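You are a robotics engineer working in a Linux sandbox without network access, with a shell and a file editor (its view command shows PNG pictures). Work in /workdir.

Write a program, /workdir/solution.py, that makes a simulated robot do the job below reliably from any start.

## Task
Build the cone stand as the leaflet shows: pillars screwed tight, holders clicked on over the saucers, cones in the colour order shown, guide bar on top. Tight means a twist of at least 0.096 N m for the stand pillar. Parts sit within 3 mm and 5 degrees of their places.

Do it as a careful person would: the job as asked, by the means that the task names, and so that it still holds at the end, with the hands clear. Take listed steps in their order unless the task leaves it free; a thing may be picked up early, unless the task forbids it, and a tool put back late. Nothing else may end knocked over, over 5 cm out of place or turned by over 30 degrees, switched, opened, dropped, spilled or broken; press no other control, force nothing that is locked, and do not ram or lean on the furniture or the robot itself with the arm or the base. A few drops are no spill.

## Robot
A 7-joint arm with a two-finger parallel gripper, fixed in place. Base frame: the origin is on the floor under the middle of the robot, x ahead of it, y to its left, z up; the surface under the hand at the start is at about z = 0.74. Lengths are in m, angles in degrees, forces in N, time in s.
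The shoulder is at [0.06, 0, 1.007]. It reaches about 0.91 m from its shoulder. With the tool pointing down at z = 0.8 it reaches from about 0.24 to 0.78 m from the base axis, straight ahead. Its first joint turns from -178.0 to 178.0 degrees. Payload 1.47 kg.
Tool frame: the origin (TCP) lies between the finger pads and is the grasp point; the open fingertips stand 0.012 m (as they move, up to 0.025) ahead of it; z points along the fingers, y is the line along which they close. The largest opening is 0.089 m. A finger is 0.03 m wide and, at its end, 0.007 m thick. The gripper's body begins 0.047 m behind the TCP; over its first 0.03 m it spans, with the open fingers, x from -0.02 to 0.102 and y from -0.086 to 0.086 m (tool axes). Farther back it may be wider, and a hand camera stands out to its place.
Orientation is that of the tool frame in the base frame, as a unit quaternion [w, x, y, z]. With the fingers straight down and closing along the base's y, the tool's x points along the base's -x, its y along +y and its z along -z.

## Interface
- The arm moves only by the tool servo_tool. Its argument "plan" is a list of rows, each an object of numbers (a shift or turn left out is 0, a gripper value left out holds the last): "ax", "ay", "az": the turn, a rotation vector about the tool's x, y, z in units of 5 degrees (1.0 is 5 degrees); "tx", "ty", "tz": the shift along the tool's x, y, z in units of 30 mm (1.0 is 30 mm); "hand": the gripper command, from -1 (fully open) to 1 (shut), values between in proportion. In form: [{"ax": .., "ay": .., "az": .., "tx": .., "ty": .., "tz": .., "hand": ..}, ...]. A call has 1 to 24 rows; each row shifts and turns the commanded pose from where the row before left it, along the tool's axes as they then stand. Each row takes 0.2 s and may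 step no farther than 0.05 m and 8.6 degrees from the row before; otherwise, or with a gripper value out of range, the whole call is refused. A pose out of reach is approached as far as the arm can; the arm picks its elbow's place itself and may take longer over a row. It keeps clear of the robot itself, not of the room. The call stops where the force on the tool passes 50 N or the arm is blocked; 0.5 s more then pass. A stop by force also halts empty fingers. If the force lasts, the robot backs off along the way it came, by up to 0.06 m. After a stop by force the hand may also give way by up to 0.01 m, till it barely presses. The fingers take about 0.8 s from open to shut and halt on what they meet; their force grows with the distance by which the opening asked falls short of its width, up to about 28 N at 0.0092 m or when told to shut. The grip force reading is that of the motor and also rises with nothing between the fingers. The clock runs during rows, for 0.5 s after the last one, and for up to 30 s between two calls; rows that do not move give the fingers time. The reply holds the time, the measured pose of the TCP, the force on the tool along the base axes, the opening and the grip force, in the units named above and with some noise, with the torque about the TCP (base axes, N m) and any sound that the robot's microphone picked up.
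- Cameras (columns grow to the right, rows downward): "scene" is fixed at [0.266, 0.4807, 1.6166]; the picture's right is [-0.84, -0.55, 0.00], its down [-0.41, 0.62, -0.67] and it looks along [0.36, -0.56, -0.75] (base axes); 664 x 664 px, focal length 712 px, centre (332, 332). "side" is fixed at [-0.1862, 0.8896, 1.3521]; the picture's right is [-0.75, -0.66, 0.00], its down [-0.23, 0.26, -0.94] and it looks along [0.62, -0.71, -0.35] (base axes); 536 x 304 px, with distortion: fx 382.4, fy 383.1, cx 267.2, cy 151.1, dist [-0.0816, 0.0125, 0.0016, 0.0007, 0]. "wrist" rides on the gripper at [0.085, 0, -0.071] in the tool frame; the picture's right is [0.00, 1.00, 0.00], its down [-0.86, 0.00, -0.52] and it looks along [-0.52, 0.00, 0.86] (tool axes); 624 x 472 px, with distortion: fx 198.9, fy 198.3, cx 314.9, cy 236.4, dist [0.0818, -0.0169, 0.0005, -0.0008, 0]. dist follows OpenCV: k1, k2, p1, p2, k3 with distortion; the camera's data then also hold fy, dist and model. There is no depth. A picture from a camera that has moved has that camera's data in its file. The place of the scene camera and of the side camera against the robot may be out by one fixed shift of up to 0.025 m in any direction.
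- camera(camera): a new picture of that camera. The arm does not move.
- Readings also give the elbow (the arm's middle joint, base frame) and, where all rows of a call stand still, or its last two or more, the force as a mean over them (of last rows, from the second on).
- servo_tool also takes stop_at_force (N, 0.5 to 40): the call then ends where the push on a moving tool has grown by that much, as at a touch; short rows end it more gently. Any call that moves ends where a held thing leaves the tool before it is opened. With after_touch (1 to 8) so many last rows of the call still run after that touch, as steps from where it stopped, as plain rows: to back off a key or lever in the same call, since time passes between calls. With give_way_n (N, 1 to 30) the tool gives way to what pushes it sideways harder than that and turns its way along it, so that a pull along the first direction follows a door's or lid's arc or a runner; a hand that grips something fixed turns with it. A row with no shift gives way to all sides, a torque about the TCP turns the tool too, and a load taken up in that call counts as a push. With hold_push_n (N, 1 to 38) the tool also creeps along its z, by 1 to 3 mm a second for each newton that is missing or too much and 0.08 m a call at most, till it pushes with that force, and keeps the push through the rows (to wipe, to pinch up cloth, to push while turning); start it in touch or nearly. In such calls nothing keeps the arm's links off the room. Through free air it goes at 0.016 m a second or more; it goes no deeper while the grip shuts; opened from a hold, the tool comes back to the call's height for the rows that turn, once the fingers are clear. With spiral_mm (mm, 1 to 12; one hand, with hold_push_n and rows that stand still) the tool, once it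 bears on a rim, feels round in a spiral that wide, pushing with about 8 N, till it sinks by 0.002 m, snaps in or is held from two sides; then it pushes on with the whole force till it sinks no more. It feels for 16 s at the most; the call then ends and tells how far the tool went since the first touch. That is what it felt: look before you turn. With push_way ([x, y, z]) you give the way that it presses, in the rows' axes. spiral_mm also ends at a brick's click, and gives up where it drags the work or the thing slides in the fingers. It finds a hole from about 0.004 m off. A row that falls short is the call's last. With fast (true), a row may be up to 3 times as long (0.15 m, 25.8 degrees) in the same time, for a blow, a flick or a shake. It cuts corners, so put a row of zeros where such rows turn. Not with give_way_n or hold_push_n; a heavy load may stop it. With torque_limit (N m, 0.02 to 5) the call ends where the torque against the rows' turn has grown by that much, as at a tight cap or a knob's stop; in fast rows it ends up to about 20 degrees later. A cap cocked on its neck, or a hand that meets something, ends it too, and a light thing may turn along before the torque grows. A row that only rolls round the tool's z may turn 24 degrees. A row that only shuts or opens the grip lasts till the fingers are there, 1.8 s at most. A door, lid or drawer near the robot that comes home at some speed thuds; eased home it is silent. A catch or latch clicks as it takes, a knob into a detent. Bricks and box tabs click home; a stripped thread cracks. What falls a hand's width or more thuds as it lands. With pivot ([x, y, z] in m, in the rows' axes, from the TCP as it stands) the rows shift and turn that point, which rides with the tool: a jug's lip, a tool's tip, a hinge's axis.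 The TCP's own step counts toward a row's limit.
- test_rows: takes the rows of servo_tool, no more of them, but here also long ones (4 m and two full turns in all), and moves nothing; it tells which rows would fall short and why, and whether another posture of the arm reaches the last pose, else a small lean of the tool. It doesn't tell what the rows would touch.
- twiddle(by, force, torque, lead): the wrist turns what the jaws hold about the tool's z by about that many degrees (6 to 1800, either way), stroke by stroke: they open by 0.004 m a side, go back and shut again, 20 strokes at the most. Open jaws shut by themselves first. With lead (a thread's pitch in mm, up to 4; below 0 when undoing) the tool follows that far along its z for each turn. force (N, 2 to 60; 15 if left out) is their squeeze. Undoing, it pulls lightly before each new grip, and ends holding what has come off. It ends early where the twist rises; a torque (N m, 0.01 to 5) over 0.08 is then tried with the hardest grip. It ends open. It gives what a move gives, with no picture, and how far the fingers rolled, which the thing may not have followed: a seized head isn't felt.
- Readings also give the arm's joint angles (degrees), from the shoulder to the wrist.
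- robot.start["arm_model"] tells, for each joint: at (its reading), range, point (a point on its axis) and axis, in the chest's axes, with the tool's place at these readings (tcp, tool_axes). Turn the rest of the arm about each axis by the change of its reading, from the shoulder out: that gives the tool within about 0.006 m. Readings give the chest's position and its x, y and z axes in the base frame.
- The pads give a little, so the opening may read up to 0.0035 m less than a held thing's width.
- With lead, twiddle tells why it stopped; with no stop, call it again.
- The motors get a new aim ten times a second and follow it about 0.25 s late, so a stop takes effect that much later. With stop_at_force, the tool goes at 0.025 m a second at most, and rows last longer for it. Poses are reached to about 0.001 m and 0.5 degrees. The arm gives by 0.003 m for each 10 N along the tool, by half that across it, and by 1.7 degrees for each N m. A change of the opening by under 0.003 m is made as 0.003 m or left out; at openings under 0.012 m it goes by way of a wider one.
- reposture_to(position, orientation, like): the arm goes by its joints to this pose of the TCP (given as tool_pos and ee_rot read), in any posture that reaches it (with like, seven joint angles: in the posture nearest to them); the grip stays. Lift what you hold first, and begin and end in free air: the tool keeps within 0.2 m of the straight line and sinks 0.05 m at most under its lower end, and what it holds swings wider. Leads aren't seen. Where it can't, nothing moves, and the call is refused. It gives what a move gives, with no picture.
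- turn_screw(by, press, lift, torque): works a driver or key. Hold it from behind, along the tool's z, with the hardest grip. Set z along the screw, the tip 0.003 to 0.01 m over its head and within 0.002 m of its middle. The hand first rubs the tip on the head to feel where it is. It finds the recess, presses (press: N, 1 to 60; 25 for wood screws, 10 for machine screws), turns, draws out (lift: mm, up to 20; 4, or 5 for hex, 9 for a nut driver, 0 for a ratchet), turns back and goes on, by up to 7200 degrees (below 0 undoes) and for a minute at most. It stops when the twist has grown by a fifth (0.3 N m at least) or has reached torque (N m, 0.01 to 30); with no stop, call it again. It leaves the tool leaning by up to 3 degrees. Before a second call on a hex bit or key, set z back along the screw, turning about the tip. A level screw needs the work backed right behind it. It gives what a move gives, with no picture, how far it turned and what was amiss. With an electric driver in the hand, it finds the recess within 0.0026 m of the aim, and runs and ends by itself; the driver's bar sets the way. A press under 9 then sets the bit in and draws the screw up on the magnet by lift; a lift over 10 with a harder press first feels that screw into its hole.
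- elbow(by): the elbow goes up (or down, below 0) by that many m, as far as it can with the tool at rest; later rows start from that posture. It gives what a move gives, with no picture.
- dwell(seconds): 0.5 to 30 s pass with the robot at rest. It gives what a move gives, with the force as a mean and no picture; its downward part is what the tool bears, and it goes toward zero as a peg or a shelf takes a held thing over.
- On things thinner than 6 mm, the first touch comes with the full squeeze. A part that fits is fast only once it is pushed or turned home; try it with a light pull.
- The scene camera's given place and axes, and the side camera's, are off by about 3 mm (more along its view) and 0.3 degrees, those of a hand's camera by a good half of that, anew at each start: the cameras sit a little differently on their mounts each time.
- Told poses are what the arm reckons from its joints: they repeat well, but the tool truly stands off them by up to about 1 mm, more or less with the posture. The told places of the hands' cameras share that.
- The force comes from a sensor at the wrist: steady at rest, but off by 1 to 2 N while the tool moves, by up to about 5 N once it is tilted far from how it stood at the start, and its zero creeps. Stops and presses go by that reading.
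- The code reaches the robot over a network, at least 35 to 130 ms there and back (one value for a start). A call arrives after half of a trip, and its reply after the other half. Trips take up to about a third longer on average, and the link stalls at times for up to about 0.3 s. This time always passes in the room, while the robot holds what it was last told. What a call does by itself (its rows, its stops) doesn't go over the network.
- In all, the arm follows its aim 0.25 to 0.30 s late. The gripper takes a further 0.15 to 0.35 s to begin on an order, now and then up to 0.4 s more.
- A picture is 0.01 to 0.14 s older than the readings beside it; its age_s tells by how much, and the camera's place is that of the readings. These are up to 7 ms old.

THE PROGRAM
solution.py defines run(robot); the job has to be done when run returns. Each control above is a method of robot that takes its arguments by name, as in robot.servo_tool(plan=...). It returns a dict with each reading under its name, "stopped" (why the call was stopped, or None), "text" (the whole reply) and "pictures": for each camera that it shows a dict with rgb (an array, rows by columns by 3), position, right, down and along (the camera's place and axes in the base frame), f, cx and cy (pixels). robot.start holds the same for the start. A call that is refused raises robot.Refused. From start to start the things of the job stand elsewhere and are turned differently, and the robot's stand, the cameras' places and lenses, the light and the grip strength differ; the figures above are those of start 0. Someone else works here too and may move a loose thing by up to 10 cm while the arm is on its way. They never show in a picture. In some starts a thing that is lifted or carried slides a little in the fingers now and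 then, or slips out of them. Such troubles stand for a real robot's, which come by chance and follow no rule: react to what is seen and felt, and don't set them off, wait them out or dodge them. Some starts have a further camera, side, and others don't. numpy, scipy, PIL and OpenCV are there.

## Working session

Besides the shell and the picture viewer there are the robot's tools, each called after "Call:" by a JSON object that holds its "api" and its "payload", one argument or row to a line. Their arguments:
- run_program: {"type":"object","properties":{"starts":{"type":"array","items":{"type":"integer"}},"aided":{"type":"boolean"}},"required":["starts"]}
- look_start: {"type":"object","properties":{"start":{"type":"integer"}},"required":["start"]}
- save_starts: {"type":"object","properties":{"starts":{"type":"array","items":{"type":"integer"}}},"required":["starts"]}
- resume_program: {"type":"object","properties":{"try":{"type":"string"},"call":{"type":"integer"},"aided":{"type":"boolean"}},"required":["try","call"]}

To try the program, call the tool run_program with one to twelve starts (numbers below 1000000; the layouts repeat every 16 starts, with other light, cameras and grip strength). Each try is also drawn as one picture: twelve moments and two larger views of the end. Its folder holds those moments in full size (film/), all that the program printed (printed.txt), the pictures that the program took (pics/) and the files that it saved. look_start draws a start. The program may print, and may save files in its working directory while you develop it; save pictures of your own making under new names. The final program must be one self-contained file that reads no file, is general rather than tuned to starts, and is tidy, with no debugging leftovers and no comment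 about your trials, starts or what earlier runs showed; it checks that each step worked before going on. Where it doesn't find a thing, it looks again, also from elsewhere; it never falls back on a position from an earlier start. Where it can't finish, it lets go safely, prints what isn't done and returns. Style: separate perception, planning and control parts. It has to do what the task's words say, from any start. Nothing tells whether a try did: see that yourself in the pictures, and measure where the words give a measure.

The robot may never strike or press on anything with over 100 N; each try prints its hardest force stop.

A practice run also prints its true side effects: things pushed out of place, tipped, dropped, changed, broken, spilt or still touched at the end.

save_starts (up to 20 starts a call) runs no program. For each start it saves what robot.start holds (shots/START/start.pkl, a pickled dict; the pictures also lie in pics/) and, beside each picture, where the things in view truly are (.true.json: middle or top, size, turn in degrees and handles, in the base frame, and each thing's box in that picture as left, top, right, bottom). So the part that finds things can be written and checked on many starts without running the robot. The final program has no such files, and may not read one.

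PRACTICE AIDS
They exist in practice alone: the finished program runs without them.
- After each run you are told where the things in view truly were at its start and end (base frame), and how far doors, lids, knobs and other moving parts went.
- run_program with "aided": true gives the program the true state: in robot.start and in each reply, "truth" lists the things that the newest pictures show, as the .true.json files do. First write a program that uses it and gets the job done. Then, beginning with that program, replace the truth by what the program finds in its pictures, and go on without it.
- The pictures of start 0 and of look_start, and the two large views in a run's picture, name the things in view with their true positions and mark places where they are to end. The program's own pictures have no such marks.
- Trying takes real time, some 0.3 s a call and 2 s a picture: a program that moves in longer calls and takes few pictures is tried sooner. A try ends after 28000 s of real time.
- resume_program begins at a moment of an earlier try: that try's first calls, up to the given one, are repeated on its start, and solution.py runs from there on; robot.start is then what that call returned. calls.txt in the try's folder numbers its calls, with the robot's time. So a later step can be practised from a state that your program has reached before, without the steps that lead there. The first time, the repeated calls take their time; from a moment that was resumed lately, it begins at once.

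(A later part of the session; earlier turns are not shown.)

```bash
cd /workdir && cat src/f_control.py src/b_kit.py
```

```text
# ======================================================================================
# Control
# ======================================================================================

ROW_KEYS = ("tx", "ty", "tz", "ax", "ay", "az")
ROW_UNITS = np.r_[[0.030] * 3, np.radians([5.0] * 3)]
MOST_ROWS = 24
MOST_TWIST = 30.0
MOST_PULL = 5.0  # newtons; a harder pull would lift the base
PRESS_FORCES = (15.0, 22.0, 28.0, 33.0, 38.0, 38.0)
LAST_PUSH = 0.004  # of the arm's give, for some 12 N more
OUT_OF_REACH = "out of reach"


class Trouble(Exception):
    """A step did not go as planned."""


class Moved(Trouble):
    """A thing is no longer where it was seen."""


class Caught(Trouble):
    """The held part cannot be lifted."""


def stepwise(start, poses, stride):
    """The poses, with more put in between so that no row is longer than stride or turns too far."""
    steps = []
    for goal in poses:
        angle = np.degrees(np.linalg.norm(rotation_between(start, goal)))
        count = int(np.ceil(max(distance(start, goal) / stride, angle / 8.0, 1e-6)))
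        steps += [blend(start, goal, (k + 1) / count) for k in range(count)]
        start = goal
    return steps


def row_between(a, b):
    step = np.r_[apply(inverse(a), b[:3, 3]), rotation_between(a, b)] / ROW_UNITS
    return dict(zip(ROW_KEYS, map(float, step)))


class Arm:
    """Moves the tool and the fingers, and takes the wrist camera's pictures."""

    def __init__(self, robot):
        self.robot = robot
        self.note(robot.start)
        self.camera = Camera(robot.start["pictures"]["wrist"], self.tool)

    def note(self, reply):
        w, x, y, z = reply["ee_rot"]
        self.tool = pose(reply["tool_pos"], Rotation.from_quat((x, y, z, w)).as_matrix())
        self.opening, self.joints = reply["width"], reply["joint angles"]
        self.text = reply.get("text", "")
        self.stopped = reply.get("stopped") or (OUT_OF_REACH if OUT_OF_REACH in self.text else None)
        return self.stopped

    def servo(self, rows, **options):
        return self.note(self.robot.servo_tool(plan=rows, **options))

    def view(self):
        picture = self.robot.camera(camera="wrist")["pictures"]["wrist"]
        return View(self.camera, picture, self.tool[:3, 3], self.opening)

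    def is_flipped(self):
        """Whether the wrist is bent the other way round than usual."""
        return abs(self.joints[4]) > 100 or self.joints[5] < 0

    def is_twisted(self):
        """Also, whether the upper arm has drifted round its own axis, as it does when upright."""
        return self.is_flipped() or abs(self.joints[2]) > MOST_TWIST

    def reposture(self, tool):
        """Goes to a pose in free air with the elbow up; False if the arm finds no way there."""
        x, y, z, w = map(float, Rotation.from_matrix(tool[:3, :3]).as_quat())
        like = [float(bearing(tool[:3, 3] - SHOULDER)), -10, 0, 110, 0, 50, 0]
        try:
            self.note(self.robot.reposture_to(position=tool[:3, 3].tolist(), orientation=[w, x, y, z],
                                              like=like))
        except self.robot.Refused:
            return False
        return True

    def follow(self, poses, stride=0.04, **options):
        """Moves through the poses; returns why it was stopped, or None."""
        steps = stepwise(self.tool, poses, stride)
        for first in range(0, len(steps), MOST_ROWS - 2):
            chunk = stepwise(self.tool, steps[first:first + MOST_ROWS - 2], 0.045)[:MOST_ROWS]
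            if self.servo(list(map(row_between, [self.tool] + chunk, chunk)), **options):
                break
        return self.stopped

    def move(self, poses, stride=0.04):
        if self.follow(poses, stride):
            raise Trouble("a move was stopped: " + self.stopped)

    def traverse(self, poses):
        """Like move; if a joint comes to its limit, the arm comes back the way it went."""
        start, stop = self.tool, self.follow(poses)
        if stop == OUT_OF_REACH:
            reached = np.argmin([np.abs(tool - self.tool).sum() for tool in poses])
            self.follow(poses[:reached][::-1] + [start])
        if stop:
            raise Trouble("a move was stopped: " + stop)

    def align(self, goal):
        """Moves to a pose nearby and corrects what is left over."""
        for _ in range(3):
            miss = np.linalg.norm(((self.tool - goal)[:3, 3] * (1, 1, 0.3)))
            if miss < 0.0006 and np.abs(rotation_between(self.tool, goal)).max() < np.radians(0.35):
                break
            self.move([goal], 0.015)

    def lower(self, goal, force=4.0):
        """Goes gently to a pose, but no farther than a touch; returns the height still left."""
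        self.follow([goal], 0.003, stop_at_force=force)
        return self.tool[2, 3] - goal[2, 3]

    def peck(self, goal):
        """Comes down towards a pose afresh from a little higher; returns the height still left."""
        self.lift(0.007)
        self.align(shift(z=self.tool[2, 3] - goal[2, 3]) @ goal)
        return self.lower(goal)

    def rise(self, height):
        """Goes straight up by that much, or as far as the arm reaches."""
        self.move([lifted(self.tool, self.tool[2, 3] + height)], 0.012)

    def lift(self, height):
        """Like rise, with a part in the hand; comes back down if something holds the part back."""
        start = self.tool
        stop = self.follow([lifted(start, start[2, 3] + height)], 0.004, stop_at_force=MOST_PULL)
        if stop and "force" in stop:
            self.lower(start)
            raise Caught("the part is held back")
        if stop not in (None, OUT_OF_REACH):
            raise Trouble("a move was stopped: " + stop)

    def climb(self, height):
        """Goes straight up to a height, even where a joint at its limit turns the tool on the way."""
        for _ in range(8):
            rise = height - self.tool[2, 3]
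            if rise < 0.005 or self.follow([shift(z=rise) @ self.tool], 0.025) != OUT_OF_REACH:
                break

    def shove(self, way):
        """Bears lightly on what the fingertips may touch, and goes along a way."""
        pressed = shift(z=-SHOVE_DEPTH) @ self.tool
        self.follow([pressed, pose(way) @ pressed], 0.004, stop_at_force=15.0)

    def open_to(self, opening):
        self.servo([{"hand": float(np.clip(1 - 2 * opening / OPEN, -1, 1))}])

    def shut(self):
        self.open_to(0.0)

    def push(self, force, rows):
        """Pushes straight down with a steady force, giving way to the sides."""
        down = [float(value) for value in -self.tool[2, :3]]
        self.servo([{}] * rows, hold_push_n=force, push_way=down, give_way_n=1.0)

    def press(self):
        """Pushes down ever harder till something snaps in, then eases off; True if it snapped."""
        for force in PRESS_FORCES:
            self.push(force, 12)
            if "snap" in self.text:
                break
        else:
            self.follow([shift(z=-LAST_PUSH) @ self.tool], 0.0005)
        snapped = "snap" in self.text
        self.push(1.0, 8)
        return snapped

    def is_set_to_roll(self):
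        """Whether the tool points straight down, with room in the last joint to either side."""
        return angle_between(self.tool[:3, 2], -UP) < 1.5 and abs(self.joints[6]) < 60

    def screw(self, angle, torque):
        """Turns the thing between the jaws, up to a torque; returns how far, and if it is tight."""
        self.note(self.robot.twiddle(by=angle, force=15, torque=torque,
                                     lead=THREAD_PITCH * float(np.sign(angle))))
        rolled = re.search(r"fingers rolled: (-?[\d.]+)", self.text)
        return abs(float(rolled[1])) if rolled else 0.0, "rose to the torque" in self.text
# ======================================================================================
# The kit: shapes of the parts, each in its own frame (origin at its foot, z along its axis)
# ======================================================================================

TABLE = 0.74
BOARD_THICKNESS = 0.009
BASE_TOP = 0.016
SPINDLES = [(x, 0.005) for x in (-0.075, 0.0, 0.075)]  # left to right, lettering in front
STUDS = [(x, 0.005) for x in (-0.128, 0.128)]
PEGS = [(0.02, -0.005), (0.10, -0.005), (-0.02, 0.005), (-0.10, 0.005)]  # for either way round
SPINDLE_TOP, STUD_TOP = 0.068, 0.025
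PILLAR_SHOULDER, PILLAR_LENGTH = 0.165, 0.180
THREAD_PITCH = 1.25  # mm
LEAFLET_SIZE, LEAFLET_LEAN = (0.42, 0.297), 29.5
LEAFLET_FACE = shift(z=0.004) @ turn("x", 90 - LEAFLET_LEAN)  # x to the reader's right, y up the page
CONE_COLOURS = ("red", "teal", "yellow")
LEAST_MATCHES = {"plain": 0.21, **dict.fromkeys(CONE_COLOURS, 0.11)}  # yarn has soft edges


@dataclass
class Rest:
    """One way in which a thing lies on the table, and how the search for it goes."""
    frame: np.ndarray  # the thing's pose over the point of the table under its middle
    slices: tuple  # heights over the table at which its cross-section is sought
    yaws: tuple = (0,)
    flips: tuple = (0,)  # further turns that look alike in cross-section
    slack: tuple = (0.006, 3.0)  # how far its height and tilt may differ from this rest
    cue: str = None  # what to seek, if not its colour


@dataclass
class Kind:
    name: str
    count: int
    solids: list
    rests: list
    round: bool = False
    level_tilts: tuple = (0.0,)  # the tilts at which it rests on a level surface
    rings: tuple = ()

    def __post_init__(self):
        self.colour = self.solids[0].colour
        self.least_match = LEAST_MATCHES.get(self.colour, 0.16)
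        self.loose = self.colour not in ("white", "wood")  # a part that goes onto the base
        self.plate = not self.loose and self.name != "leaflet"
        self.bulk = self.solids[1 if self.name == "leaflet" else 0]
        self.corners = np.vstack([solid.corners for solid in self.solids])
        self.middle = (self.corners.min(axis=0) + self.corners.max(axis=0)) / 2
        self.radius = np.linalg.norm(self.corners - self.middle, axis=1).max()


def lying(length, height, tilt):
    """Pose of a round part on its side, with its middle at that height."""
    return shift(z=height) @ turn("y", tilt) @ shift(z=-length / 2)


def make_kinds():
    half, whole = tuple(range(0, 180, 15)), tuple(range(0, 360, 20))
    fine = tuple(range(0, 180, 3))
    between = BOARD_THICKNESS / 2
    width, height = LEAFLET_SIZE
    page = apply(LEAFLET_FACE @ shift(y=height / 2), block(width, height, -0.002, 0))
    prop = [(x, y, z) for x in (-0.205, 0.205) for y, z in ((0.002, 0), (0.193, 0), (0.135, 0.235))]
    kinds = [
        Kind("leaflet", 1, [Solid(page, "white"), Solid(prop)],
             [Rest(shift(), (0.012, 0.04, 0.08), tuple(range(0, 360, 3)), slack=(0.001, 1.0))]),
        Kind("pillar board", 1,
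             [Solid(block(0.30, 0.21, 0, BOARD_THICKNESS), "wood")]
             + [Solid(lathe((0.003, BOARD_THICKNESS), (0.003, 0.018), sides=6, at=at)) for at in PEGS],
             [Rest(shift(), (0.008,), fine, slack=(0.001, 0.1))]),
        Kind("cone board", 1, [Solid(block(0.29, 0.20, 0, BOARD_THICKNESS), "wood")],
             [Rest(shift(), (0.008,), fine, slack=(0.001, 0.1))]),
        Kind("base", 1,
             [Solid(block(0.30, 0.11, 0, BASE_TOP), "white")]
             + [Solid(lathe((0.003, BASE_TOP), (0.003, SPINDLE_TOP), sides=8, at=at))
                for at in SPINDLES]
             + [Solid(lathe((0.004, BASE_TOP), (0.004, STUD_TOP), sides=8, at=at)) for at in STUDS],
             [Rest(shift(), (0.015,), fine, slack=(0.001, 0.1))]),
        Kind("bar", 1, [Solid(block(0.28, 0.02, 0, 0.008), "black")],
             [Rest(shift(z=z), (z + 0.006,), fine, slack=(0.005, 2.0)) for z in (0.017, 0.003)],
             False, (0.0, 90.0),
             [Ring(0.0064, 0.0085, x) for x, _ in SPINDLES] + [Ring(0.004, 0.008, x) for x, _ in STUDS]),
        Kind("saucer", 3, [Solid(lathe((0.0284, 0), (0.0288, 0.012)), "black")],
             [Rest(shift(z=0.007), (0.014,), slack=(0.006, 12.0))], True, (0.0, 180.0),
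             [Ring(0.0042, 0.0026), Ring(0.0263, 0.012)]),
        Kind("holder", 3, [Solid(lathe((0.017, 0), (0.0118, 0.05)), "grey")],
             [Rest(lying(0.05, 0.015 + between, 95.7), (0.02,), half, (0, 180)),
              Rest(shift(z=between), (0.012, 0.03, 0.046))], True, (0.0, 95.8),
             [Ring(0.0027, 0.05)])]
    for colour in CONE_COLOURS:
        kinds.append(Kind(
            colour + " cone", 1,
            [Solid(lathe((0.021, 0.008), (0.0275, 0.0135), (0.0205, 0.0855), (0.013, 0.089)), colour),
             Solid(lathe((0.023, 0), (0.023, 0.003)), "plain"),
             Solid(lathe((0.0125, 0.089), (0.0116, 0.1)), "plain")],
            [Rest(shift(z=0.007), (0.025, 0.055, 0.085))]
            + [Rest(lying(0.1, z, tilt), (z,), half, (0, 180), (0.008, 12.0))
               for z, tilt in ((0.025, 95.6), (0.038, 82.0))], True, (0.0, 95.6)))
    kinds.append(Kind(
        "pillar", 2,
        [Solid(lathe((0.0098, 0), (0.0098, PILLAR_SHOULDER), sides=6), "plain"),
         Solid(lathe((0.0035, PILLAR_SHOULDER), (0.0035, PILLAR_LENGTH - 0.004), (0.002, PILLAR_LENGTH),
                     sides=8), "plain")],
        [Rest(shift(z=BOARD_THICKNESS), (0.03, 0.055, 0.08, 0.105, 0.13, 0.155),
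              flips=(0, 20, 40), slack=(0.004, 0.5), cue="upright edges"),
         Rest(lying(PILLAR_SHOULDER, 0.0085 + between, 90) @ turn("z", 30), (0.014,), fine, (0, 180),
              (0.006, 6.0), "pale")], level_tilts=(0.0, 90.0)))
    return {kind.name: kind for kind in kinds}


KINDS = make_kinds()


@dataclass(eq=False)
class Thing:
    kind: Kind
    pose: np.ndarray
    match: float = 0.0  # the share of its outline that the pictures confirmed
    support: float = 0.0  # the same for all its edges, inner ones too
    slack: tuple = (0.002, 3.0)  # how unsure its height and its tilt are
    seat: np.ndarray = None  # once mounted, its pose in the frame of the base

    @property
    def middle(self):
        return apply(self.pose, self.kind.middle)

    @property
    def tilt(self):
        return angle_between(self.pose[:3, 2], UP)

    @property
    def attitude(self):
        return "upright" if self.tilt < 45 else "lying" if self.tilt < 135 else "upturned"

    @property
    def edge_points(self):
        return apply(self.pose, np.vstack([solid.edge_points for solid in self.kind.solids]))

    def gap(self, points):
        local = apply(inverse(self.pose), points)
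        return np.min([solid.gap(local) for solid in self.kind.solids], axis=0)
```

```bash
cd /workdir && sed -n 560,901p src/d_perception.py
```

```text
def is_shown(thing, view, others):
    """Whether a view from near by shows the thing at its pose."""
    rows = measure_edges(thing, view, outline(thing, view, others), FINE[-1])
    match = confirmed_share(rows, thing.pose)
    if thing.kind.colour in CONE_COLOURS + ("plain",):  # their rims take on the ground's colour
        return match > (0.15 if thing.kind.colour == "plain" else 0.12)
    return match > (0.15 if thing.kind.plate else 0.085) and bare_rim(thing, view, others)[1] < 0.5


def wall_contrast(saucer, view):
    """How unevenly a saucer's upper side is shaded from its middle outwards: its hollow shows a wall."""
    top = 0.0 if saucer.attitude == "upturned" else 0.012
    rings = np.array([lathe((radius, top), sides=24) for radius in np.arange(0.015, 0.0261, 0.001)])
    pixels, seen = view.project(apply(saucer.pose, rings))
    shades = np.log(sample(view.contrast[..., 2], pixels) + 4)
    spans = np.ptp(shades, axis=0)[seen.all(axis=0)]
    return np.percentile(spans, 70) if len(spans) > 6 else None


def pin_lead(pillar, views, others):
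    """How much better the views bear out a pillar's pin where its pose has it than at the other end."""
    shares = []
    for way in (pillar, turned_over(pillar)):
        pins = [[piece for piece in outline(way, view, others) if piece[1][:, 2].min() > 0.16]
                for view in views]
        rows = np.vstack([measure_edges(way, view, pin, FINE[1]) for view, pin in zip(views, pins)])
        shares.append((rows[:, 1].sum() + 5 * UNSEEN_PIN) / (len(rows) + 5))
    return shares[0] - shares[1]


def turned_over(part):
    """A part like this one, with its body in the same place but its ends swapped."""
    height = part.kind.solids[0].corners[:, 2].max()
    return Thing(part.kind, part.pose @ shift(z=height) @ turn("x", 180), slack=part.slack)


def best_views(thing, views, count=4):
    """The views that show the thing from nearest by."""
    seeing = [view for view in views if in_sight(thing, view) > 0.3]
    return sorted(seeing, key=lambda view: np.linalg.norm(view.pose[:3, 3] - thing.middle))[:count]


def clashes(thing, others):
    """Whether the thing would take up the same room as one of the others."""
    middle = thing.kind.solids[0].corners.mean(axis=0)
    core = apply(thing.pose, np.vstack([middle, (thing.kind.solids[0].corners + middle) / 2]))
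    return any(other.kind.bulk.gap(apply(inverse(other.pose), core)).min() < -0.002
               for other in others if other.kind.colour != "wood" or thing.kind.colour == "wood")


def level_under(point, things):
    """The height of the table, a board or the base under a point."""
    spot = np.array([point[0], point[1], TABLE + 0.004])
    plates = [thing.kind.solids[0] for thing in things if thing.kind.plate and thing.gap(spot) < 0]
    return TABLE + max((plate.corners[:, 2].max() for plate in plates), default=0.0)


def laid_flat(thing, level):
    """The pose nearest to the thing's in which it rests on a level surface."""
    swing = min((tilt - thing.tilt for tilt in thing.kind.level_tilts), key=abs)
    hinge = unit(np.cross(UP, thing.pose[:3, 2])) * np.radians(swing)
    frame = pose(thing.middle, cv2.Rodrigues(hinge)[0] @ thing.pose[:3, :3]) @ pose(-thing.kind.middle)
    return shift(z=level - apply(frame, thing.kind.corners)[:, 2].min()) @ frame


def propped_poses(saucer, things):
    """The poses nearest to a saucer's in which it leans on the edge of a board or of the base."""
    radius, foot = saucer.kind.corners[:, 0].max(), saucer.pose[:3, 3]
    for plate in (thing for thing in things if thing.kind.plate):
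        solid = plate.kind.solids[0]
        gaps = solid.normals @ apply(inverse(plate.pose), foot) + solid.offsets
        side = np.argmax(gaps - np.abs(solid.normals[:, 2]))
        if -0.005 < gaps[side] < radius:
            tilt = np.arctan2(solid.corners[:, 2].max(), max(gaps[side], 0) + radius)
            downhill = bearing(plate.pose[:3, :3] @ solid.normals[side])
            yield (shift(*foot[:2], TABLE + radius * np.sin(tilt)) @ turn("z", downhill)
                   @ turn("y", np.degrees(tilt)))


def settle(thing, views, others):
    """Takes the thing to rest on what is under it, unless the views speak against that."""
    level = level_under(thing.middle, others) if thing.kind.loose else TABLE
    flat = Thing(thing.kind, laid_flat(thing, level), slack=FLAT)
    corners = apply(flat.pose, thing.kind.corners) + 0.004 * UP
    sunk = thing.kind.loose and any(other.gap(corners).min() < -0.002
                                    for other in others if not other.kind.loose)
    rests = [flat] if abs(flat.middle[2] - thing.middle[2]) < 0.006 and not sunk else []
    if thing.kind.name == "saucer":
        rests += [Thing(thing.kind, frame, slack=(0.0005, 1.0))
                  for frame in propped_poses(thing, others)]
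    for rest in rests:
        fit({rest: resting_stiffness(rest)}, views, others, reaches=(0.003, 0.002, 0.001, 0.001))
    best = max(rests, key=lambda rest: rest.match, default=thing)
    alike = angle_between(best.pose[:3, 2], thing.pose[:3, 2]) < 6
    if best.match > (0.7 if alike else 0.9) * thing.match or not thing.kind.loose:
        thing.pose, thing.match, thing.slack = best.pose, best.match, best.slack


def poses_round(thing, away, count):
    """The thing's pose and some beside it, from which to start a fit."""
    return [thing.pose] + [shift(*offset) @ thing.pose for offset in lathe((away, 0), sides=count)]


def is_borne(thing, known):
    """Whether there is something for a thing to rest on; a pillar is too long to stay up anywhere."""
    if thing.kind.name == "pillar":
        return room_under(thing.edge_points, []) < 0.04
    return room_under(thing.edge_points, known) < 0.025


def distinct(trials, count):
    """The best things among trials of (merit, thing), each with a place of its own."""
    found = []
    for _, thing in sorted(trials, key=lambda trial: -trial[0]):
        if len(found) < count and not clashes(thing, found):
            found.append(thing)
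    return found


def find(kind, count, slices, known, earlier, may_have_fallen):
    """Up to count things of a kind, apart from the known things. Earlier poses serve as hints."""
    seeds = [(1.0, rest, place) for rest, place in search(kind, slices, 2 * count + 1)]
    if kind.name == "pillar":
        seeds += [(1.4, kind.rests[0], board.pose @ shift(*peg))
                  for board in known if board.kind.name == "pillar board" for peg in PEGS]
    starts = [(favour, Thing(kind, place @ turn("z", flip) @ rest.frame, slack=rest.slack), known)
              for favour, rest, place in seeds for flip in rest.flips]
    unmounted = [thing for thing in known if thing.seat is None]  # a part may sit over mounted ones
    starts += [(1.1, Thing(kind, frame, slack=thing.slack), unmounted) for thing in earlier
               for frame in (poses_round(thing, 0.011, 6) if kind.name == "pillar" else [thing.pose])]
    if may_have_fallen:
        starts += [(0.9, thing, unmounted) for thing in search_fallen(kind, slices, known, count + 6)]
    trials = []
    for favour, thing, rivals in starts:
        views = best_views(thing, slices.views)
        if views and not clashes(thing, rivals):
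            fit({thing: resting_stiffness(thing)}, views, known)
            if thing.match > kind.least_match and not clashes(thing, rivals) and is_borne(thing, known):
                trials.append((favour * thing.match, thing))
    sure = [thing for thing in distinct(trials, count) if thing.match > 0.275]
    if kind.name == "pillar" and may_have_fallen and len(sure) < count:
        trials += [(pillar.match, pillar) for pillar in search_on_white(kind, slices.views, known + sure)]
    found = distinct(trials, count)
    for thing in found:
        settle(thing, best_views(thing, slices.views) or slices.views, known)
        if kind.name == "pillar" and thing.attitude == "lying":
            thing.pose = thing.pose if pin_lead(thing, slices.views, known) > 0 else turned_over(thing).pose
    return found


def lettering_in_front(base, views):
    """Whether the base's lettering lies along its frame's -y edge rather than along its +y edge."""
    along, across = np.arange(-0.1, 0.1, 0.001), np.arange(0.041, 0.048, 0.001)
    strip = np.dstack(np.meshgrid(along, across, [BASE_TOP]))
    ink = []
    for side in (-1, 1):
        wiggles = []
        for view in best_views(base, views):
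            pixels, seen = view.project(apply(base.pose, strip * (1, side, 1)))
            shades = np.log(sample(view.contrast[..., 2], pixels) + 4)
            wiggles.append(np.abs(shades[:, 2:] - shades[:, :-2])[seen[:, 2:] & seen[:, :-2]])
        ink.append(np.median(np.concatenate(wiggles)))
    return ink[0] > ink[1]


def read_colour_order(leaflet, views):
    """The cones' colours from left to right in the leaflet's drawing of the finished stand."""
    panel = np.dstack(np.meshgrid(np.arange(0.005, 0.097, 0.001), np.arange(0.04, 0.095, 0.001), [0.0]))
    amounts = np.zeros((len(CONE_COLOURS),) + panel.shape[:2])
    for view in views:
        pixels, seen = view.project(apply(leaflet.pose @ LEAFLET_FACE, panel))
        if seen.all():
            amounts += [sample(view.likely[colour], pixels) for colour in CONE_COLOURS]
    columns = ndimage.gaussian_filter1d(amounts.sum(axis=1), 4, axis=1)
    places = columns.argmax(axis=1)
    if columns.max(axis=1).min() < 3 or np.diff(np.sort(places)).min() < 10:
        return None
    return [CONE_COLOURS[k] for k in np.argsort(places)]


class Scene:
    """What is known of the things on the table and in the hand."""

    def __init__(self):
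        self.things = []
        self.held = self.in_tool = self.as_grasped = None
        self.doubted = []  # places at which a thing seemed to be gone
        self.bare_table = self.cloth_height = np.zeros((len(GRID_X), len(GRID_Y)))

    def one(self, name):
        return next((thing for thing in self.things if thing.kind.name == name), None)

    def loose(self, name):
        return [thing for thing in self.things if thing.kind.name == name and thing.seat is None]

    def mounted(self, name=None):
        return [thing for thing in self.things
                if thing.seat is not None and name in (None, thing.kind.name)]

    def missing(self):
        return [kind.name for kind in KINDS.values()
                if sum(thing.kind is kind for thing in self.things) < kind.count]

    def take_stock(self, views, hints=()):
        """Finds anew all that is neither mounted nor held; hints are where a part may have fallen."""
        slices, known = Slices(views), []
        held = [self.held] if self.held else []
        for kind in KINDS.values():
            count = kind.count - sum(thing.kind is kind for thing in self.mounted() + held)
            earlier = [thing for thing in self.loose(kind.name) if thing is not self.held]
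            hinted = [hint for hint in hints if hint.kind is kind]
            found = find(kind, count, slices, known, earlier + hinted, bool(hinted)) if count else []
            if held and kind.loose:  # what it hides is taken to be still there
                found = (found + [thing for thing in earlier if not clashes(thing, found)])[:count]
            if earlier and not kind.loose:
                for thing in found:
                    turned = earlier[0].pose[:3, 0] @ thing.pose[:3, 0] < 0 and kind.plate
                    earlier[0].pose = thing.pose @ turn("z", 180 * turned)
                found = earlier
            known += found
            if kind.name == "base":
                self.follow_base()
                known += self.mounted()
        self.things = known + held
        self.bare_table = slices.at("table", 0.0) > 0.3
        self.cloth_height = np.max([height * (slices.at("cloth", height) > 0.5)
                                    for height in (0.012, 0.026, 0.04, 0.055)], axis=0)

    def calibrate(self, views):
        """Fits the camera's mount on the large flat things, and tells the base's front."""
        plates = [thing for thing in self.things if thing.kind.plate]
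        for _ in range(2):
            for thing in plates:
                thing.pose = laid_flat(thing, TABLE)
            priors = {thing: resting_stiffness(thing) for thing in plates}
            fit(priors, views, self.things, calibrate=True)
        base = self.one("base")
        if not lettering_in_front(base, views):
            base.pose = base.pose @ turn("z", 180)

    def follow_base(self):
        for thing in self.mounted():
            thing.pose = self.one("base").pose @ thing.seat

    def doubt(self, thing):
        """Notes that a thing seems gone; False if it seemed so before and was found there again."""
        first = all(np.linalg.norm(thing.middle - place) > 0.005 for place in self.doubted)
        self.doubted.append(thing.middle)
        return first

    def moved_part(self, view):
        """A loose part whose place now shows bare ground, or None."""
        for part in self.things:
            if part.kind.loose and part.seat is None and part is not self.held:
                if bare_rim(part, view, self.things)[0] > 0.85 and self.doubt(part):
                    return part
        return None

    def adopt(self, thing, fitted, view):
        """Gives a thing its fitted pose, unless the view leaves a doubt that it is still there."""
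        others = [other for other in self.things if other is not thing]
        if not is_shown(fitted, view, others) and self.doubt(thing):
            return False
        thing.pose, thing.match = fitted.pose, fitted.match
        return True

    def track_base(self, views):
        """Fits the base anew from close views; False if the last one does not show it there."""
        base = self.one("base")
        trial = base.pose, resting_stiffness(base, 0.005, 10.0), COARSE
        shown = self.adopt(base, best_fit(base, [trial], views, self.things), views[-1])
        self.follow_base()
        return shown

    def refine(self, part, views):
        """Fits a loose part anew from close views; False if the last one does not show it there."""
        height, tilt = np.minimum(part.slack, (0.0015, 4.0))
        trials = [(frame, stiffness(frame, (0.003, 0.003, height), (tilt, tilt, 8.0)), FINE)
                  for frame in poses_round(part, 0.005, 4)]
        return self.adopt(part, best_fit(part, trials, views, self.things), views[-1])

    def tell_ends(self, part, views):
        """Swaps a part's ends if close views show that they were mixed up; True if it did."""
        others = [thing for thing in self.things if thing is not part]
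        if part.kind.name == "saucer":
            contrast = wall_contrast(part, views[-1])
            upturned = part.attitude == "upturned"
            wrong = contrast is not None and (contrast > HOLLOW_CONTRAST) == upturned
        elif part.kind.name == "pillar" and part.attitude == "lying":
            wrong = pin_lead(part, views, others) < -0.1
        else:
            wrong = False
        if wrong:
            part.pose = turned_over(part).pose
        return wrong

    def confirm_seated(self, part, seat, view):
        """Whether a part that was let go is seen on its seat, rather than beside or over it."""
        seated = self.one("base").pose @ seat
        trial = seated, stiffness(seated, (0.0015, 0.0015, 0.0005), (0.5, 0.5, 1.0)), FINE
        best = best_fit(part, [trial], [view], self.things)
        part.match, part.slack = best.match, (0.003, 6.0)
        others = [other for other in self.things if other is not part]
        return is_shown(best, view, others) and distance(best.pose, seated) < 0.004

    def grasp(self, part, tool):
        """Notes a part as held; the pads have centred it and squared it up between them."""
        frame = inverse(tool) @ part.pose @ pose(part.kind.middle)
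        way = frame[:3, 0 if part.kind.name == "bar" else 2]
        if abs(way[1]) < 0.7:
            swing = np.cross(way, unit(way * (1, 0, 1)))
        else:
            swing = np.cross(way, (0, np.sign(way[1]), 0))
        centred = pose(frame[:3, 3] * (1, 0, 1), cv2.Rodrigues(swing)[0] @ frame[:3, :3])
        self.held = part
        self.in_tool = self.as_grasped = centred @ pose(-part.kind.middle)

    def release(self, tool):
        self.held.pose = tool @ self.in_tool
        self.held = None

    def note_sag(self, tool, sag):
        """The held part has been felt to hang that much lower than was thought."""
        self.in_tool = inverse(tool) @ shift(z=-sag) @ tool @ self.in_tool

    def track_held(self, view):
        """Checks the held part's pose in the tool: it can slide and swing between the pads."""
        held, tool = self.held, view.tool
        pads = shift(z=fingertip_reach(view.opening) - 0.008)
        slips = [shift(x=-0.004), shift(x=0.004)] + [shift(z=z) for z in (0.004, 0.009, 0.016, 0.024)]
        swings = (-16, -8, 8, 16) if held.kind.name == "pillar" else (-8, 8)
        slips += [pads @ turn("y", angle) @ inverse(pads) for angle in swings]
        frame = tool @ self.in_tool
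        firm = stiffness(frame, (0.0003, 0.0003, 0.0003), (0.2, 0.3, 0.2), tool)
        slack = stiffness(frame, (0.003, 0.0003, 0.004), (0.5, 6.0, 0.5), tool)
        trials = [(frame, firm, FINE[2:]), (frame, slack, COARSE), (frame, slack, FINE)]
        trials += [(tool @ slip @ self.in_tool, slack, FINE) for slip in slips]
        least_depth = apply(self.as_grasped, held.kind.middle)[2] - 0.0015  # it cannot slide upwards
        best = best_fit(held, trials, [view], self.things,
                        lambda copy: apply(inverse(tool), copy.middle)[2] > least_depth)
        held.pose, held.match, held.support = best.pose, best.match, best.support
        self.in_tool = inverse(tool) @ held.pose
```

```bash
cd /workdir && cat dev.py lg.sh dv.py; sed -n 304,332p src/e_planning.py
```

```text
# ---------------- development logging (not part of the final program) ----------------
import pickle as _pk, time as _time, traceback as _tb, os as _os
_JL = open('joints.txt', 'w', buffering=1); _LOG = open('log.txt', 'w', buffering=1); _ST = dict(n=0, truth=[], calls=0, clock=0, t0=_time.time())
_TR = []
def L(*a): print('%4d %6.1f' % (_ST['calls'], _ST['clock']), *a, file=_LOG)
def wrap(angle): return (angle + 180.0) % 360.0 - 180.0
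_NM = {'leaflet': 'leaflet', 'pillar board': 'pillar parts', 'cone board': 'cone parts', 'base': 'stand base', 'pillar': 'stand pillar', 'bar': 'bar', 'saucer': 'saucer', 'holder': 'holder'}
def _err(t):
    c = [x for x in _ST['truth'] if _NM.get(t.kind.name, 'overlocker') in x['name']]
    if not c: return '%s m%.2f at %s tilt %.0f' % (t.kind.name, t.match, t.middle.round(3), t.tilt)
    b = min(c, key=lambda x: np.linalg.norm(x['centre'] - t.middle))
    y = ' yaw %.1f' % (wrap(2 * (bearing(t.pose[:, 0]) - b['yaw'])) / 2) if t.kind.name in ('base', 'bar') else ''
    return '%s m%.2f err %s tilt %.0f/%s%s' % (t.kind.name, t.match, ((t.middle - b['centre']) * 1000).round(1), t.tilt, b['tilt'], y)
class _Robot:
    def __init__(s, r): s.r = r; s.start = r.start; s.Refused = r.Refused
    def __getattr__(s, name):
        def call(**k):
            if _ST['calls'] > 1600 or _time.time() - _ST['t0'] > 5000: raise RuntimeError('watchdog')
            o = _drop(s, name, k) or getattr(s.r, name)(**k); _JL.write('%d %s %s %s\n' % (_ST['calls'] + 1, name, o.get('tool_pos'), o.get('joint angles'))); _ST['calls'] += 1; _ST['clock'] = o.get('clock', _ST['clock'])
            if name == 'camera':
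                _ST['truth'] = o.get('truth', []); _TR.append(_ST['truth']); _ST['pic'] = o['pictures']['wrist']
            else:
                extra = [l for l in o['text'].split('\n') if not l.startswith(('clock', 'tool_pos', 'ee_rot', 'force', 'mean', 'wrist', 'width', 'grasp', 'joint', 'elbow', 'chest', 'truth', 'stops so far'))]
                if extra or name != 'servo_tool' or set(k) - {'plan'} or 'hand' in k['plan'][0]:
                    L('    ', name, {a: b for a, b in k.items() if a not in ('plan', 'push_way', 'position', 'orientation', 'like')}, o.get('tool_pos'), 'F', o.get('force'), 'w', o.get('width'), 'J2 %.0f J3 %.0f J7 %.0f' % (o['joint angles'][1], o['joint angles'][2], o['joint angles'][6]), re.sub(r'stops so far: \d+, the hardest at \d+ N', '', ' | '.join(extra)).replace('the force on the tool changed by as much as was asked; the commanded pose now lies on the row\'s line, as far along as the tool got','TOUCH')[:330])
            return o
        return call
_DROPPED = collections.Counter(); _RNG = []
def _drop(s, name, k):
    B = _ST.get('B')
    if not _RNG: _RNG.append(np.random.default_rng(int(s.start['pictures']['wrist']['rgb'].sum()) + SEED))
    if not (B and B.scene.held and _ST.get('fuse') and name == 'servo_tool' and 'tx' in k['plan'][0]): return None
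    n = _ST['fuse'] - 1; _ST['fuse'] = max(_ST['fuse'] - len(k['plan']), 0)
    if _ST['fuse']: return None
    fam = family(B.scene.held.kind); _DROPPED[fam] += 1; rows = [dict(r) for r in k['plan'][:n + 3]]
    rows[n]['hand'] = float(np.clip(1 - 2 * (B.arm.opening + 0.012) / OPEN, -1, 1))
    s.r.servo_tool(**dict(k, plan=rows)); o = s.r.servo_tool(plan=[{'hand': 1.0}]); _ST['calls'] += 1
    L('DROPPED', B.scene.held.kind.name, o['tool_pos'])
    return dict(o, stopped='test drop')
def _arm_fuse(s, r, part, tool):
    p, most = DROP.get(family(part.kind), (0, 0)); _ST['fuse'] = 0
    if _DROPPED[family(part.kind)] < most and _RNG[0].random() < p: _ST['fuse'] = int(_RNG[0].integers(2, 36 if DROP.get('stop') else 46))
def _wrap(cls, name, before=None, after=None):
    f = getattr(cls, name)
    def g(s, *a, **k):
        if before: before(s, *a)
        r = f(s, *a, **k)
        if after: after(s, r, *a)
        return r
    setattr(cls, name, g)
def _state(sc): return dict(things=[(t.kind.name, t.pose, t.slack, t.seat, t is sc.held) for t in sc.things], in_tool=sc.in_tool)
def _looked(s, v):
    B = _ST['B']; _ST['n'] += 1
    _pk.dump(dict(pic=_ST['pic'], tcp=s.tool[:3, 3], tool=s.tool, opening=s.opening, truth=_ST['truth'], error=s.camera.error, mount=s.camera.mount, table=s.camera.table_colour, **_state(B.scene)), open('v%03d.pkl' % _ST['n'], 'wb'))
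    _pk.dump(dict(error=s.camera.error, mount=s.camera.mount, table=s.camera.table_colour, colours=B.colours, bare=B.scene.bare_table, cloth=np.float32(B.scene.cloth_height), **_state(B.scene)), open('s%04d.pkl' % _ST['calls'], 'wb')) if False else None
_wrap(Arm, 'view', after=_looked); _wrap(Scene, 'grasp', after=_arm_fuse)
_wrap(Scene, 'track_base', after=lambda s, r, v: L('  v%d track' % _ST['n'], r, _err(s.one('base'))))
_wrap(Scene, 'refine', after=lambda s, r, t, v: L('  v%d refine' % _ST['n'], r, _err(t)))
_wrap(Scene, 'confirm_seated', after=lambda s, r, t, *a: L('  v%d seated' % _ST['n'], r, _err(t)))
def _pre(s, v): _ST['pre'] = _err(Thing(s.held.kind, v.tool @ s.in_tool))
_wrap(Scene, 'track_held', before=_pre, after=lambda s, r, v: L('  v%d held' % _ST['n'], 's%.2f' % s.held.support, _err(s.held), '<-', _ST['pre'].split('err')[-1]))
def _stock(s, r, v, *a):
    L('STOCK v%d-%d missing' % (_ST['n'] - len(v) + 1, _ST['n']), s.missing(), 'base %.2f' % s.one('base').match if s.one('base') else '')
    T = {(x['name'], *np.round(np.array(x['centre']) / .01)): x for tr in _TR[-len(v):] for x in tr}; keep = _ST['truth']; _ST['truth'] = list(T.values())
    for t in s.things:
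        if t.kind.loose and t.seat is None and t is not s.held and (a and any(h.kind is t.kind for h in a[0]) or t.match < 0.2): L('     ', _err(t), t.middle.round(3))
    for x in T.values():
        if any(n in x['name'] for n in ('saucer', 'cone holder', 'overlocker cone', 'stand pillar', 'guide bar')) and not s.held and min(np.linalg.norm(t.middle - x['centre']) for t in s.things if t.kind.loose) > .006: L('      MISSED', x['name'], x['centre'], x['tilt'])
    _ST['truth'] = keep
_wrap(Scene, 'take_stock', after=_stock)
def _side(s, r, t, v):
    if t.kind.name == 'saucer': L('  ends', r, np.round(wall_contrast(t, v[-1]) or -1, 2))
    if t.kind.name == 'pillar' and t.attitude == 'lying': L('  ends', r, '%.2f' % pin_lead(t, v, [o for o in s.things if o is not t]))
_wrap(Scene, 'tell_ends', after=_side)
def _mv(s, m, *a): L('PICK', m.part.kind.name, m.part.middle.round(3), 'rest' if m.goals else 'mount', 'cost %.1f lean %.0f w %.3f' % (m.cost, angle_between(m.pick[:3, 2], -UP), m.grip.width))
_wrap(Builder, 'pick', before=_mv); _wrap(Arm, 'shove', before=lambda s, w: L('DRAG', s.tool[:3, 3].round(3), w.round(3)))
_wrap(Arm, 'lower', after=lambda s, r, g, *a: L('   lowered, left %.1f mm, xy off %s' % (r * 1000, ((s.tool - g)[:2, 3] * 1000).round(1))))
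def _ckpt(s, *a):
    if DROP.get('stop') == a[0][0][0]: raise RuntimeError('stopped as asked at ' + DROP['stop'])
    sc = s.scene; c = s.arm.camera
    _pk.dump(dict(error=c.error, mount=c.mount, table=c.table_colour, colours=s.colours, bare=sc.bare_table, cloth=np.float32(sc.cloth_height), **_state(sc)), open('c%04d.pkl' % _ST['calls'], 'wb')); L('CHECKPOINT')
_wrap(Builder, 'advance', before=_ckpt)
_TS = []
def _ti(s, *a):
    Exception.__init__(s, *a); L('TROUBLE', *a); _TS.append(a[0])
    if not ('test drop' in a[0] or DROP and 'slipped' in a[0]): print('%d T' % _ST['calls'], a[0].replace('a move was stopped: ', '')[:50])
    if len(_TS) > 6 and len(set(_TS[-7:])) < 3 and not any('drop' in x or 'slipped' in x for x in _TS[-7:]): raise RuntimeError('stuck')
Trouble.__init__ = _ti
def _restore(B, f):
    d = _pk.load(open(f, 'rb')); c = B.arm.camera; c.error, c.mount, c.table_colour = d['error'], d['mount'], d['table']
    B.colours = d['colours']; B.scene.bare_table, B.scene.cloth_height = d['bare'], d['cloth']
    B.scene.things = [Thing(KINDS[k], P, slack=sl, seat=se) for k, P, sl, se, h in d['things']]
    B.explore = lambda: None
_run = run
if DROP: MOST_TROUBLES = 30
def run(robot):
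    global RESUME
    robot = _Robot(robot)
    if RESUME:
        def _far(f):
            ls = [l for l in open(_os.path.dirname(f) + '/joints.txt') if '[' in l and int(l.split()[0]) <= int(f[-8:-4])]
            return np.abs(np.array(eval(ls[-1][ls[-1].rindex('['):])) - robot.start['joint angles']).max()
        RESUME = min(['/workdir/' + f.replace('/workdir/', '') for f in RESUME.split(',')], key=_far)
        _ST['calls'] = int(RESUME[-8:-4])
        if 'wrist' not in robot.start.get('pictures', {}): robot.start = dict(robot.start, pictures=robot.r.camera(camera='wrist')['pictures']); _ST['calls'] += 1
    def made(s, *a):
        _ST['B'] = s
        if RESUME: _restore(s, RESUME)
    _wrap(Builder, '__init__', after=made)
    try: _run(robot)
    except Exception: _tb.print_exc(file=_LOG); print(_tb.format_exc().strip().split('\n')[-1][:150])
    L('END real %.0f s cpu %.0f' % (_time.time() - _ST['t0'], _time.process_time())); print('end', _ST['calls'], dict(_DROPPED))
#!/bin/bash
# compact log view
cut -c1-${W:-230} $1/log.txt | grep -v "servo_tool {} " | grep -v CHECKPOINT | sed -E "s/ +/ /g; s/servo_tool \{'stop_at_force': ([0-9.]+)\}/guard\1/; s/stopped in row [0-9]+: //; s/'//g; s/ True / /"
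import subprocess; subprocess.run(['python','/workdir/build.py'])
from tools import *
import core as S, time
from core import *
def wrap(angle): return (angle + 180.0) % 360.0 - 180.0
def toolpose(o): return pose(o['tool_pos'],qmat(o['ee_rot']))
def dviews(s,ns):
    o=load(s); cam=Camera(o['pictures']['wrist'],toolpose(o))
    return [oview(cam,ds(s,n)) for n in ns]
def oview(cam,o,w=None): return View(cam,o['pictures']['wrist'],o['tool_pos'],o.get('width',w or .089))
def dtruth(s):
    T={}
    for n in range(9):
        for t in ds(s,n)['truth']: T[(t['name'],round(t['centre'][0]/.02),round(t['centre'][1]/.02))]=t
    return list(T.values())
CC=dict(table=(0,120,0),wood=(200,140,60),white=(255,255,255),grey=(150,150,190),black=(0,0,0),cloth=(0,80,255),teal=(0,220,220),red=(255,0,0),yellow=(255,255,0))
def classes(v):
    im=sum(v.likely[k][...,None]*np.array(c) for k,c in CC.items())+(1-sum(v.likely[k] for k in CC))[...,None]*np.array([255,0,255])
    return np.uint8(np.clip(im*(0.5+0.5*v.free[...,None]),0,255))
def draw(v,things,k=1,others=None):
    im=cv2.resize(v.rgb,None,fx=k,fy=k,interpolation=cv2.INTER_CUBIC)
    for t in things:
        for col,pts,ways,out,rim in outline(t,v,others if others is not None else things):
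            for p,r in zip(v.project(apply(t.pose,pts))[0],rim):
                cv2.circle(im,(int((p[0]+.5)*k),int((p[1]+.5)*k)),0 if k<3 else 1,(255,0,255) if r else (0,255,255),-1)
    return im
def crop(v,t,things,size=300,margin=1.25):
    uv,ok=v.camera.project(apply(inverse(v.pose),apply(t.pose,t.kind.corners)))
    c=(uv.min(0)+uv.max(0))/2; h=min(400,max(np.ptp(uv,axis=0).max()*margin,20)); k=size/h
    M=np.array([[k,0,size/2-k*c[0]],[0,k,size/2-k*c[1]]]); im=cv2.warpAffine(v.rgb,M,(size,size),flags=cv2.INTER_CUBIC)
    for col,pts,ways,out,rim in outline(t,v,things):
        for p,r in zip(v.project(apply(t.pose,pts))[0]@M[:,:2].T+M[:,2],rim): cv2.circle(im,(int(round(p[0])),int(round(p[1]))),1,(255,0,255) if r else (0,255,255),-1)
    return im
def truethings(T,colours=None):
    out=[]
    for t in T:
        n=t['name']; c=np.array(t['centre'])
        k={'cone stand base':'base','cone saucer':'saucer','stand pillar':'pillar','thread guide bar':'bar','cone holder':'holder','overlocker cone':'red cone','cone stand leaflet':'leaflet','pillar parts board':'pillar board','cone parts board':'cone board'}.get(n)
        if k is None or t['tilt']>3: continue
        K=KINDS[k]; yaw=t['yaw']+(90 if 'board' in k else 0)+(90 if k=='pillar' else 0)
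        P=pose(c)@turn('z',yaw)@pose(-K.middle)
        if 'board' in k: P[2,3]=TABLE
        out.append(Thing(K,P))
    return out
def truecal(s):
    vs=dviews(s,range(9)); th=truethings(dtruth(s))
    use=[t for t in th if t.kind.name in('base','pillar board','bar')]
    fit({t:stiffness(t.pose,[.0003]*3,(.05,.05,.3)) for t in use},vs,th,calibrate=True)
    return vs,th
def rundir(r,s=None): return sorted(glob.glob(f'/workdir/runs/{r:03d}_start{"*" if s is None else s}'))[0]
def vload(r,n,s=None):
    d=pickle.load(open(f'{rundir(r,s)}/v{n:03d}.pkl','rb')); cam=Camera(d['pic'],d['tool']); cam.mount,cam.error,cam.table_colour=d['mount'],d['error'],d['table']
    v=View(cam,d['pic'],d['tcp'],d['opening']); sc=Scene()
    for k,P,sl,se,h in d['things']:
        t=Thing(KINDS[k],P,slack=sl,seat=se); sc.things.append(t)
        if h: sc.held=t; sc.in_tool=sc.as_grasped=d['in_tool']; t.pose=v.tool@sc.in_tool
    cs=sorted(glob.glob(f'{rundir(r,s)}/c0*.pkl'))
    if cs: c=pickle.load(open(cs[0],'rb')); sc.bare_table,sc.cloth_height=c['bare'],c['cloth']
    return v,sc,d
        spins = (0, 180) if part.kind.name == "bar" else range(0, 360, 15)
        ways = list(itertools.product(spins, both_ways(0, 7, 14) if part.kind.name == "saucer" else [0]))
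        goals = [seated @ shift(z=0.0005 * abs(slant)) @ turn("z", spin) @ turn("y", slant)
                 for spin, slant in ways]
        return goals, np.array([abs(slant) / 4 for _, slant in ways])

    def room_round(self, spots, part):
        """How far it is from each spot on the table to anything but bare table and that part."""
        bare = ndimage.binary_closing(self.scene.bare_table, iterations=2)
        cells = (spots[:, 1::-1] - (GRID_Y[0], GRID_X[0])) / CELL
        room = sample(np.float32(ndimage.distance_transform_edt(np.pad(bare, 1)) * CELL), cells + 1)
        columns = spots[:, None] * (1, 1, 0) + np.outer(TABLE + np.array([0.004, 0.015, 0.05]), UP)
        return np.min([room] + [thing.gap(columns).min(axis=1) for thing in self.scene.things
                                if thing is not part], axis=0)

    def free_spots(self, part, count=3):
        """Places on the bare table with room all round, not far from the part."""
        places = list(itertools.product(np.arange(0.3, 0.62, 0.04), range(-70, 71, 7)))
        spots = np.array([around_shoulder(*place, TABLE)[:3, 3] for place in places])
        room = self.room_round(spots, part)
        costs = (8 * np.maximum(0.11 - room, 0) + 0.8 * np.linalg.norm(spots - part.middle, axis=1)
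                 + 2 * np.abs(np.array(places)[:, 0] - 0.42))
        chosen = []
        for k in np.argsort(costs):
            apart = all(np.linalg.norm(spots[k] - other) > 0.1 for _, other in chosen)
            if len(chosen) < count and apart and room[k] > min(part.kind.radius, 0.06) + 0.012:
                chosen.append((costs[k], spots[k]))
        return chosen
```

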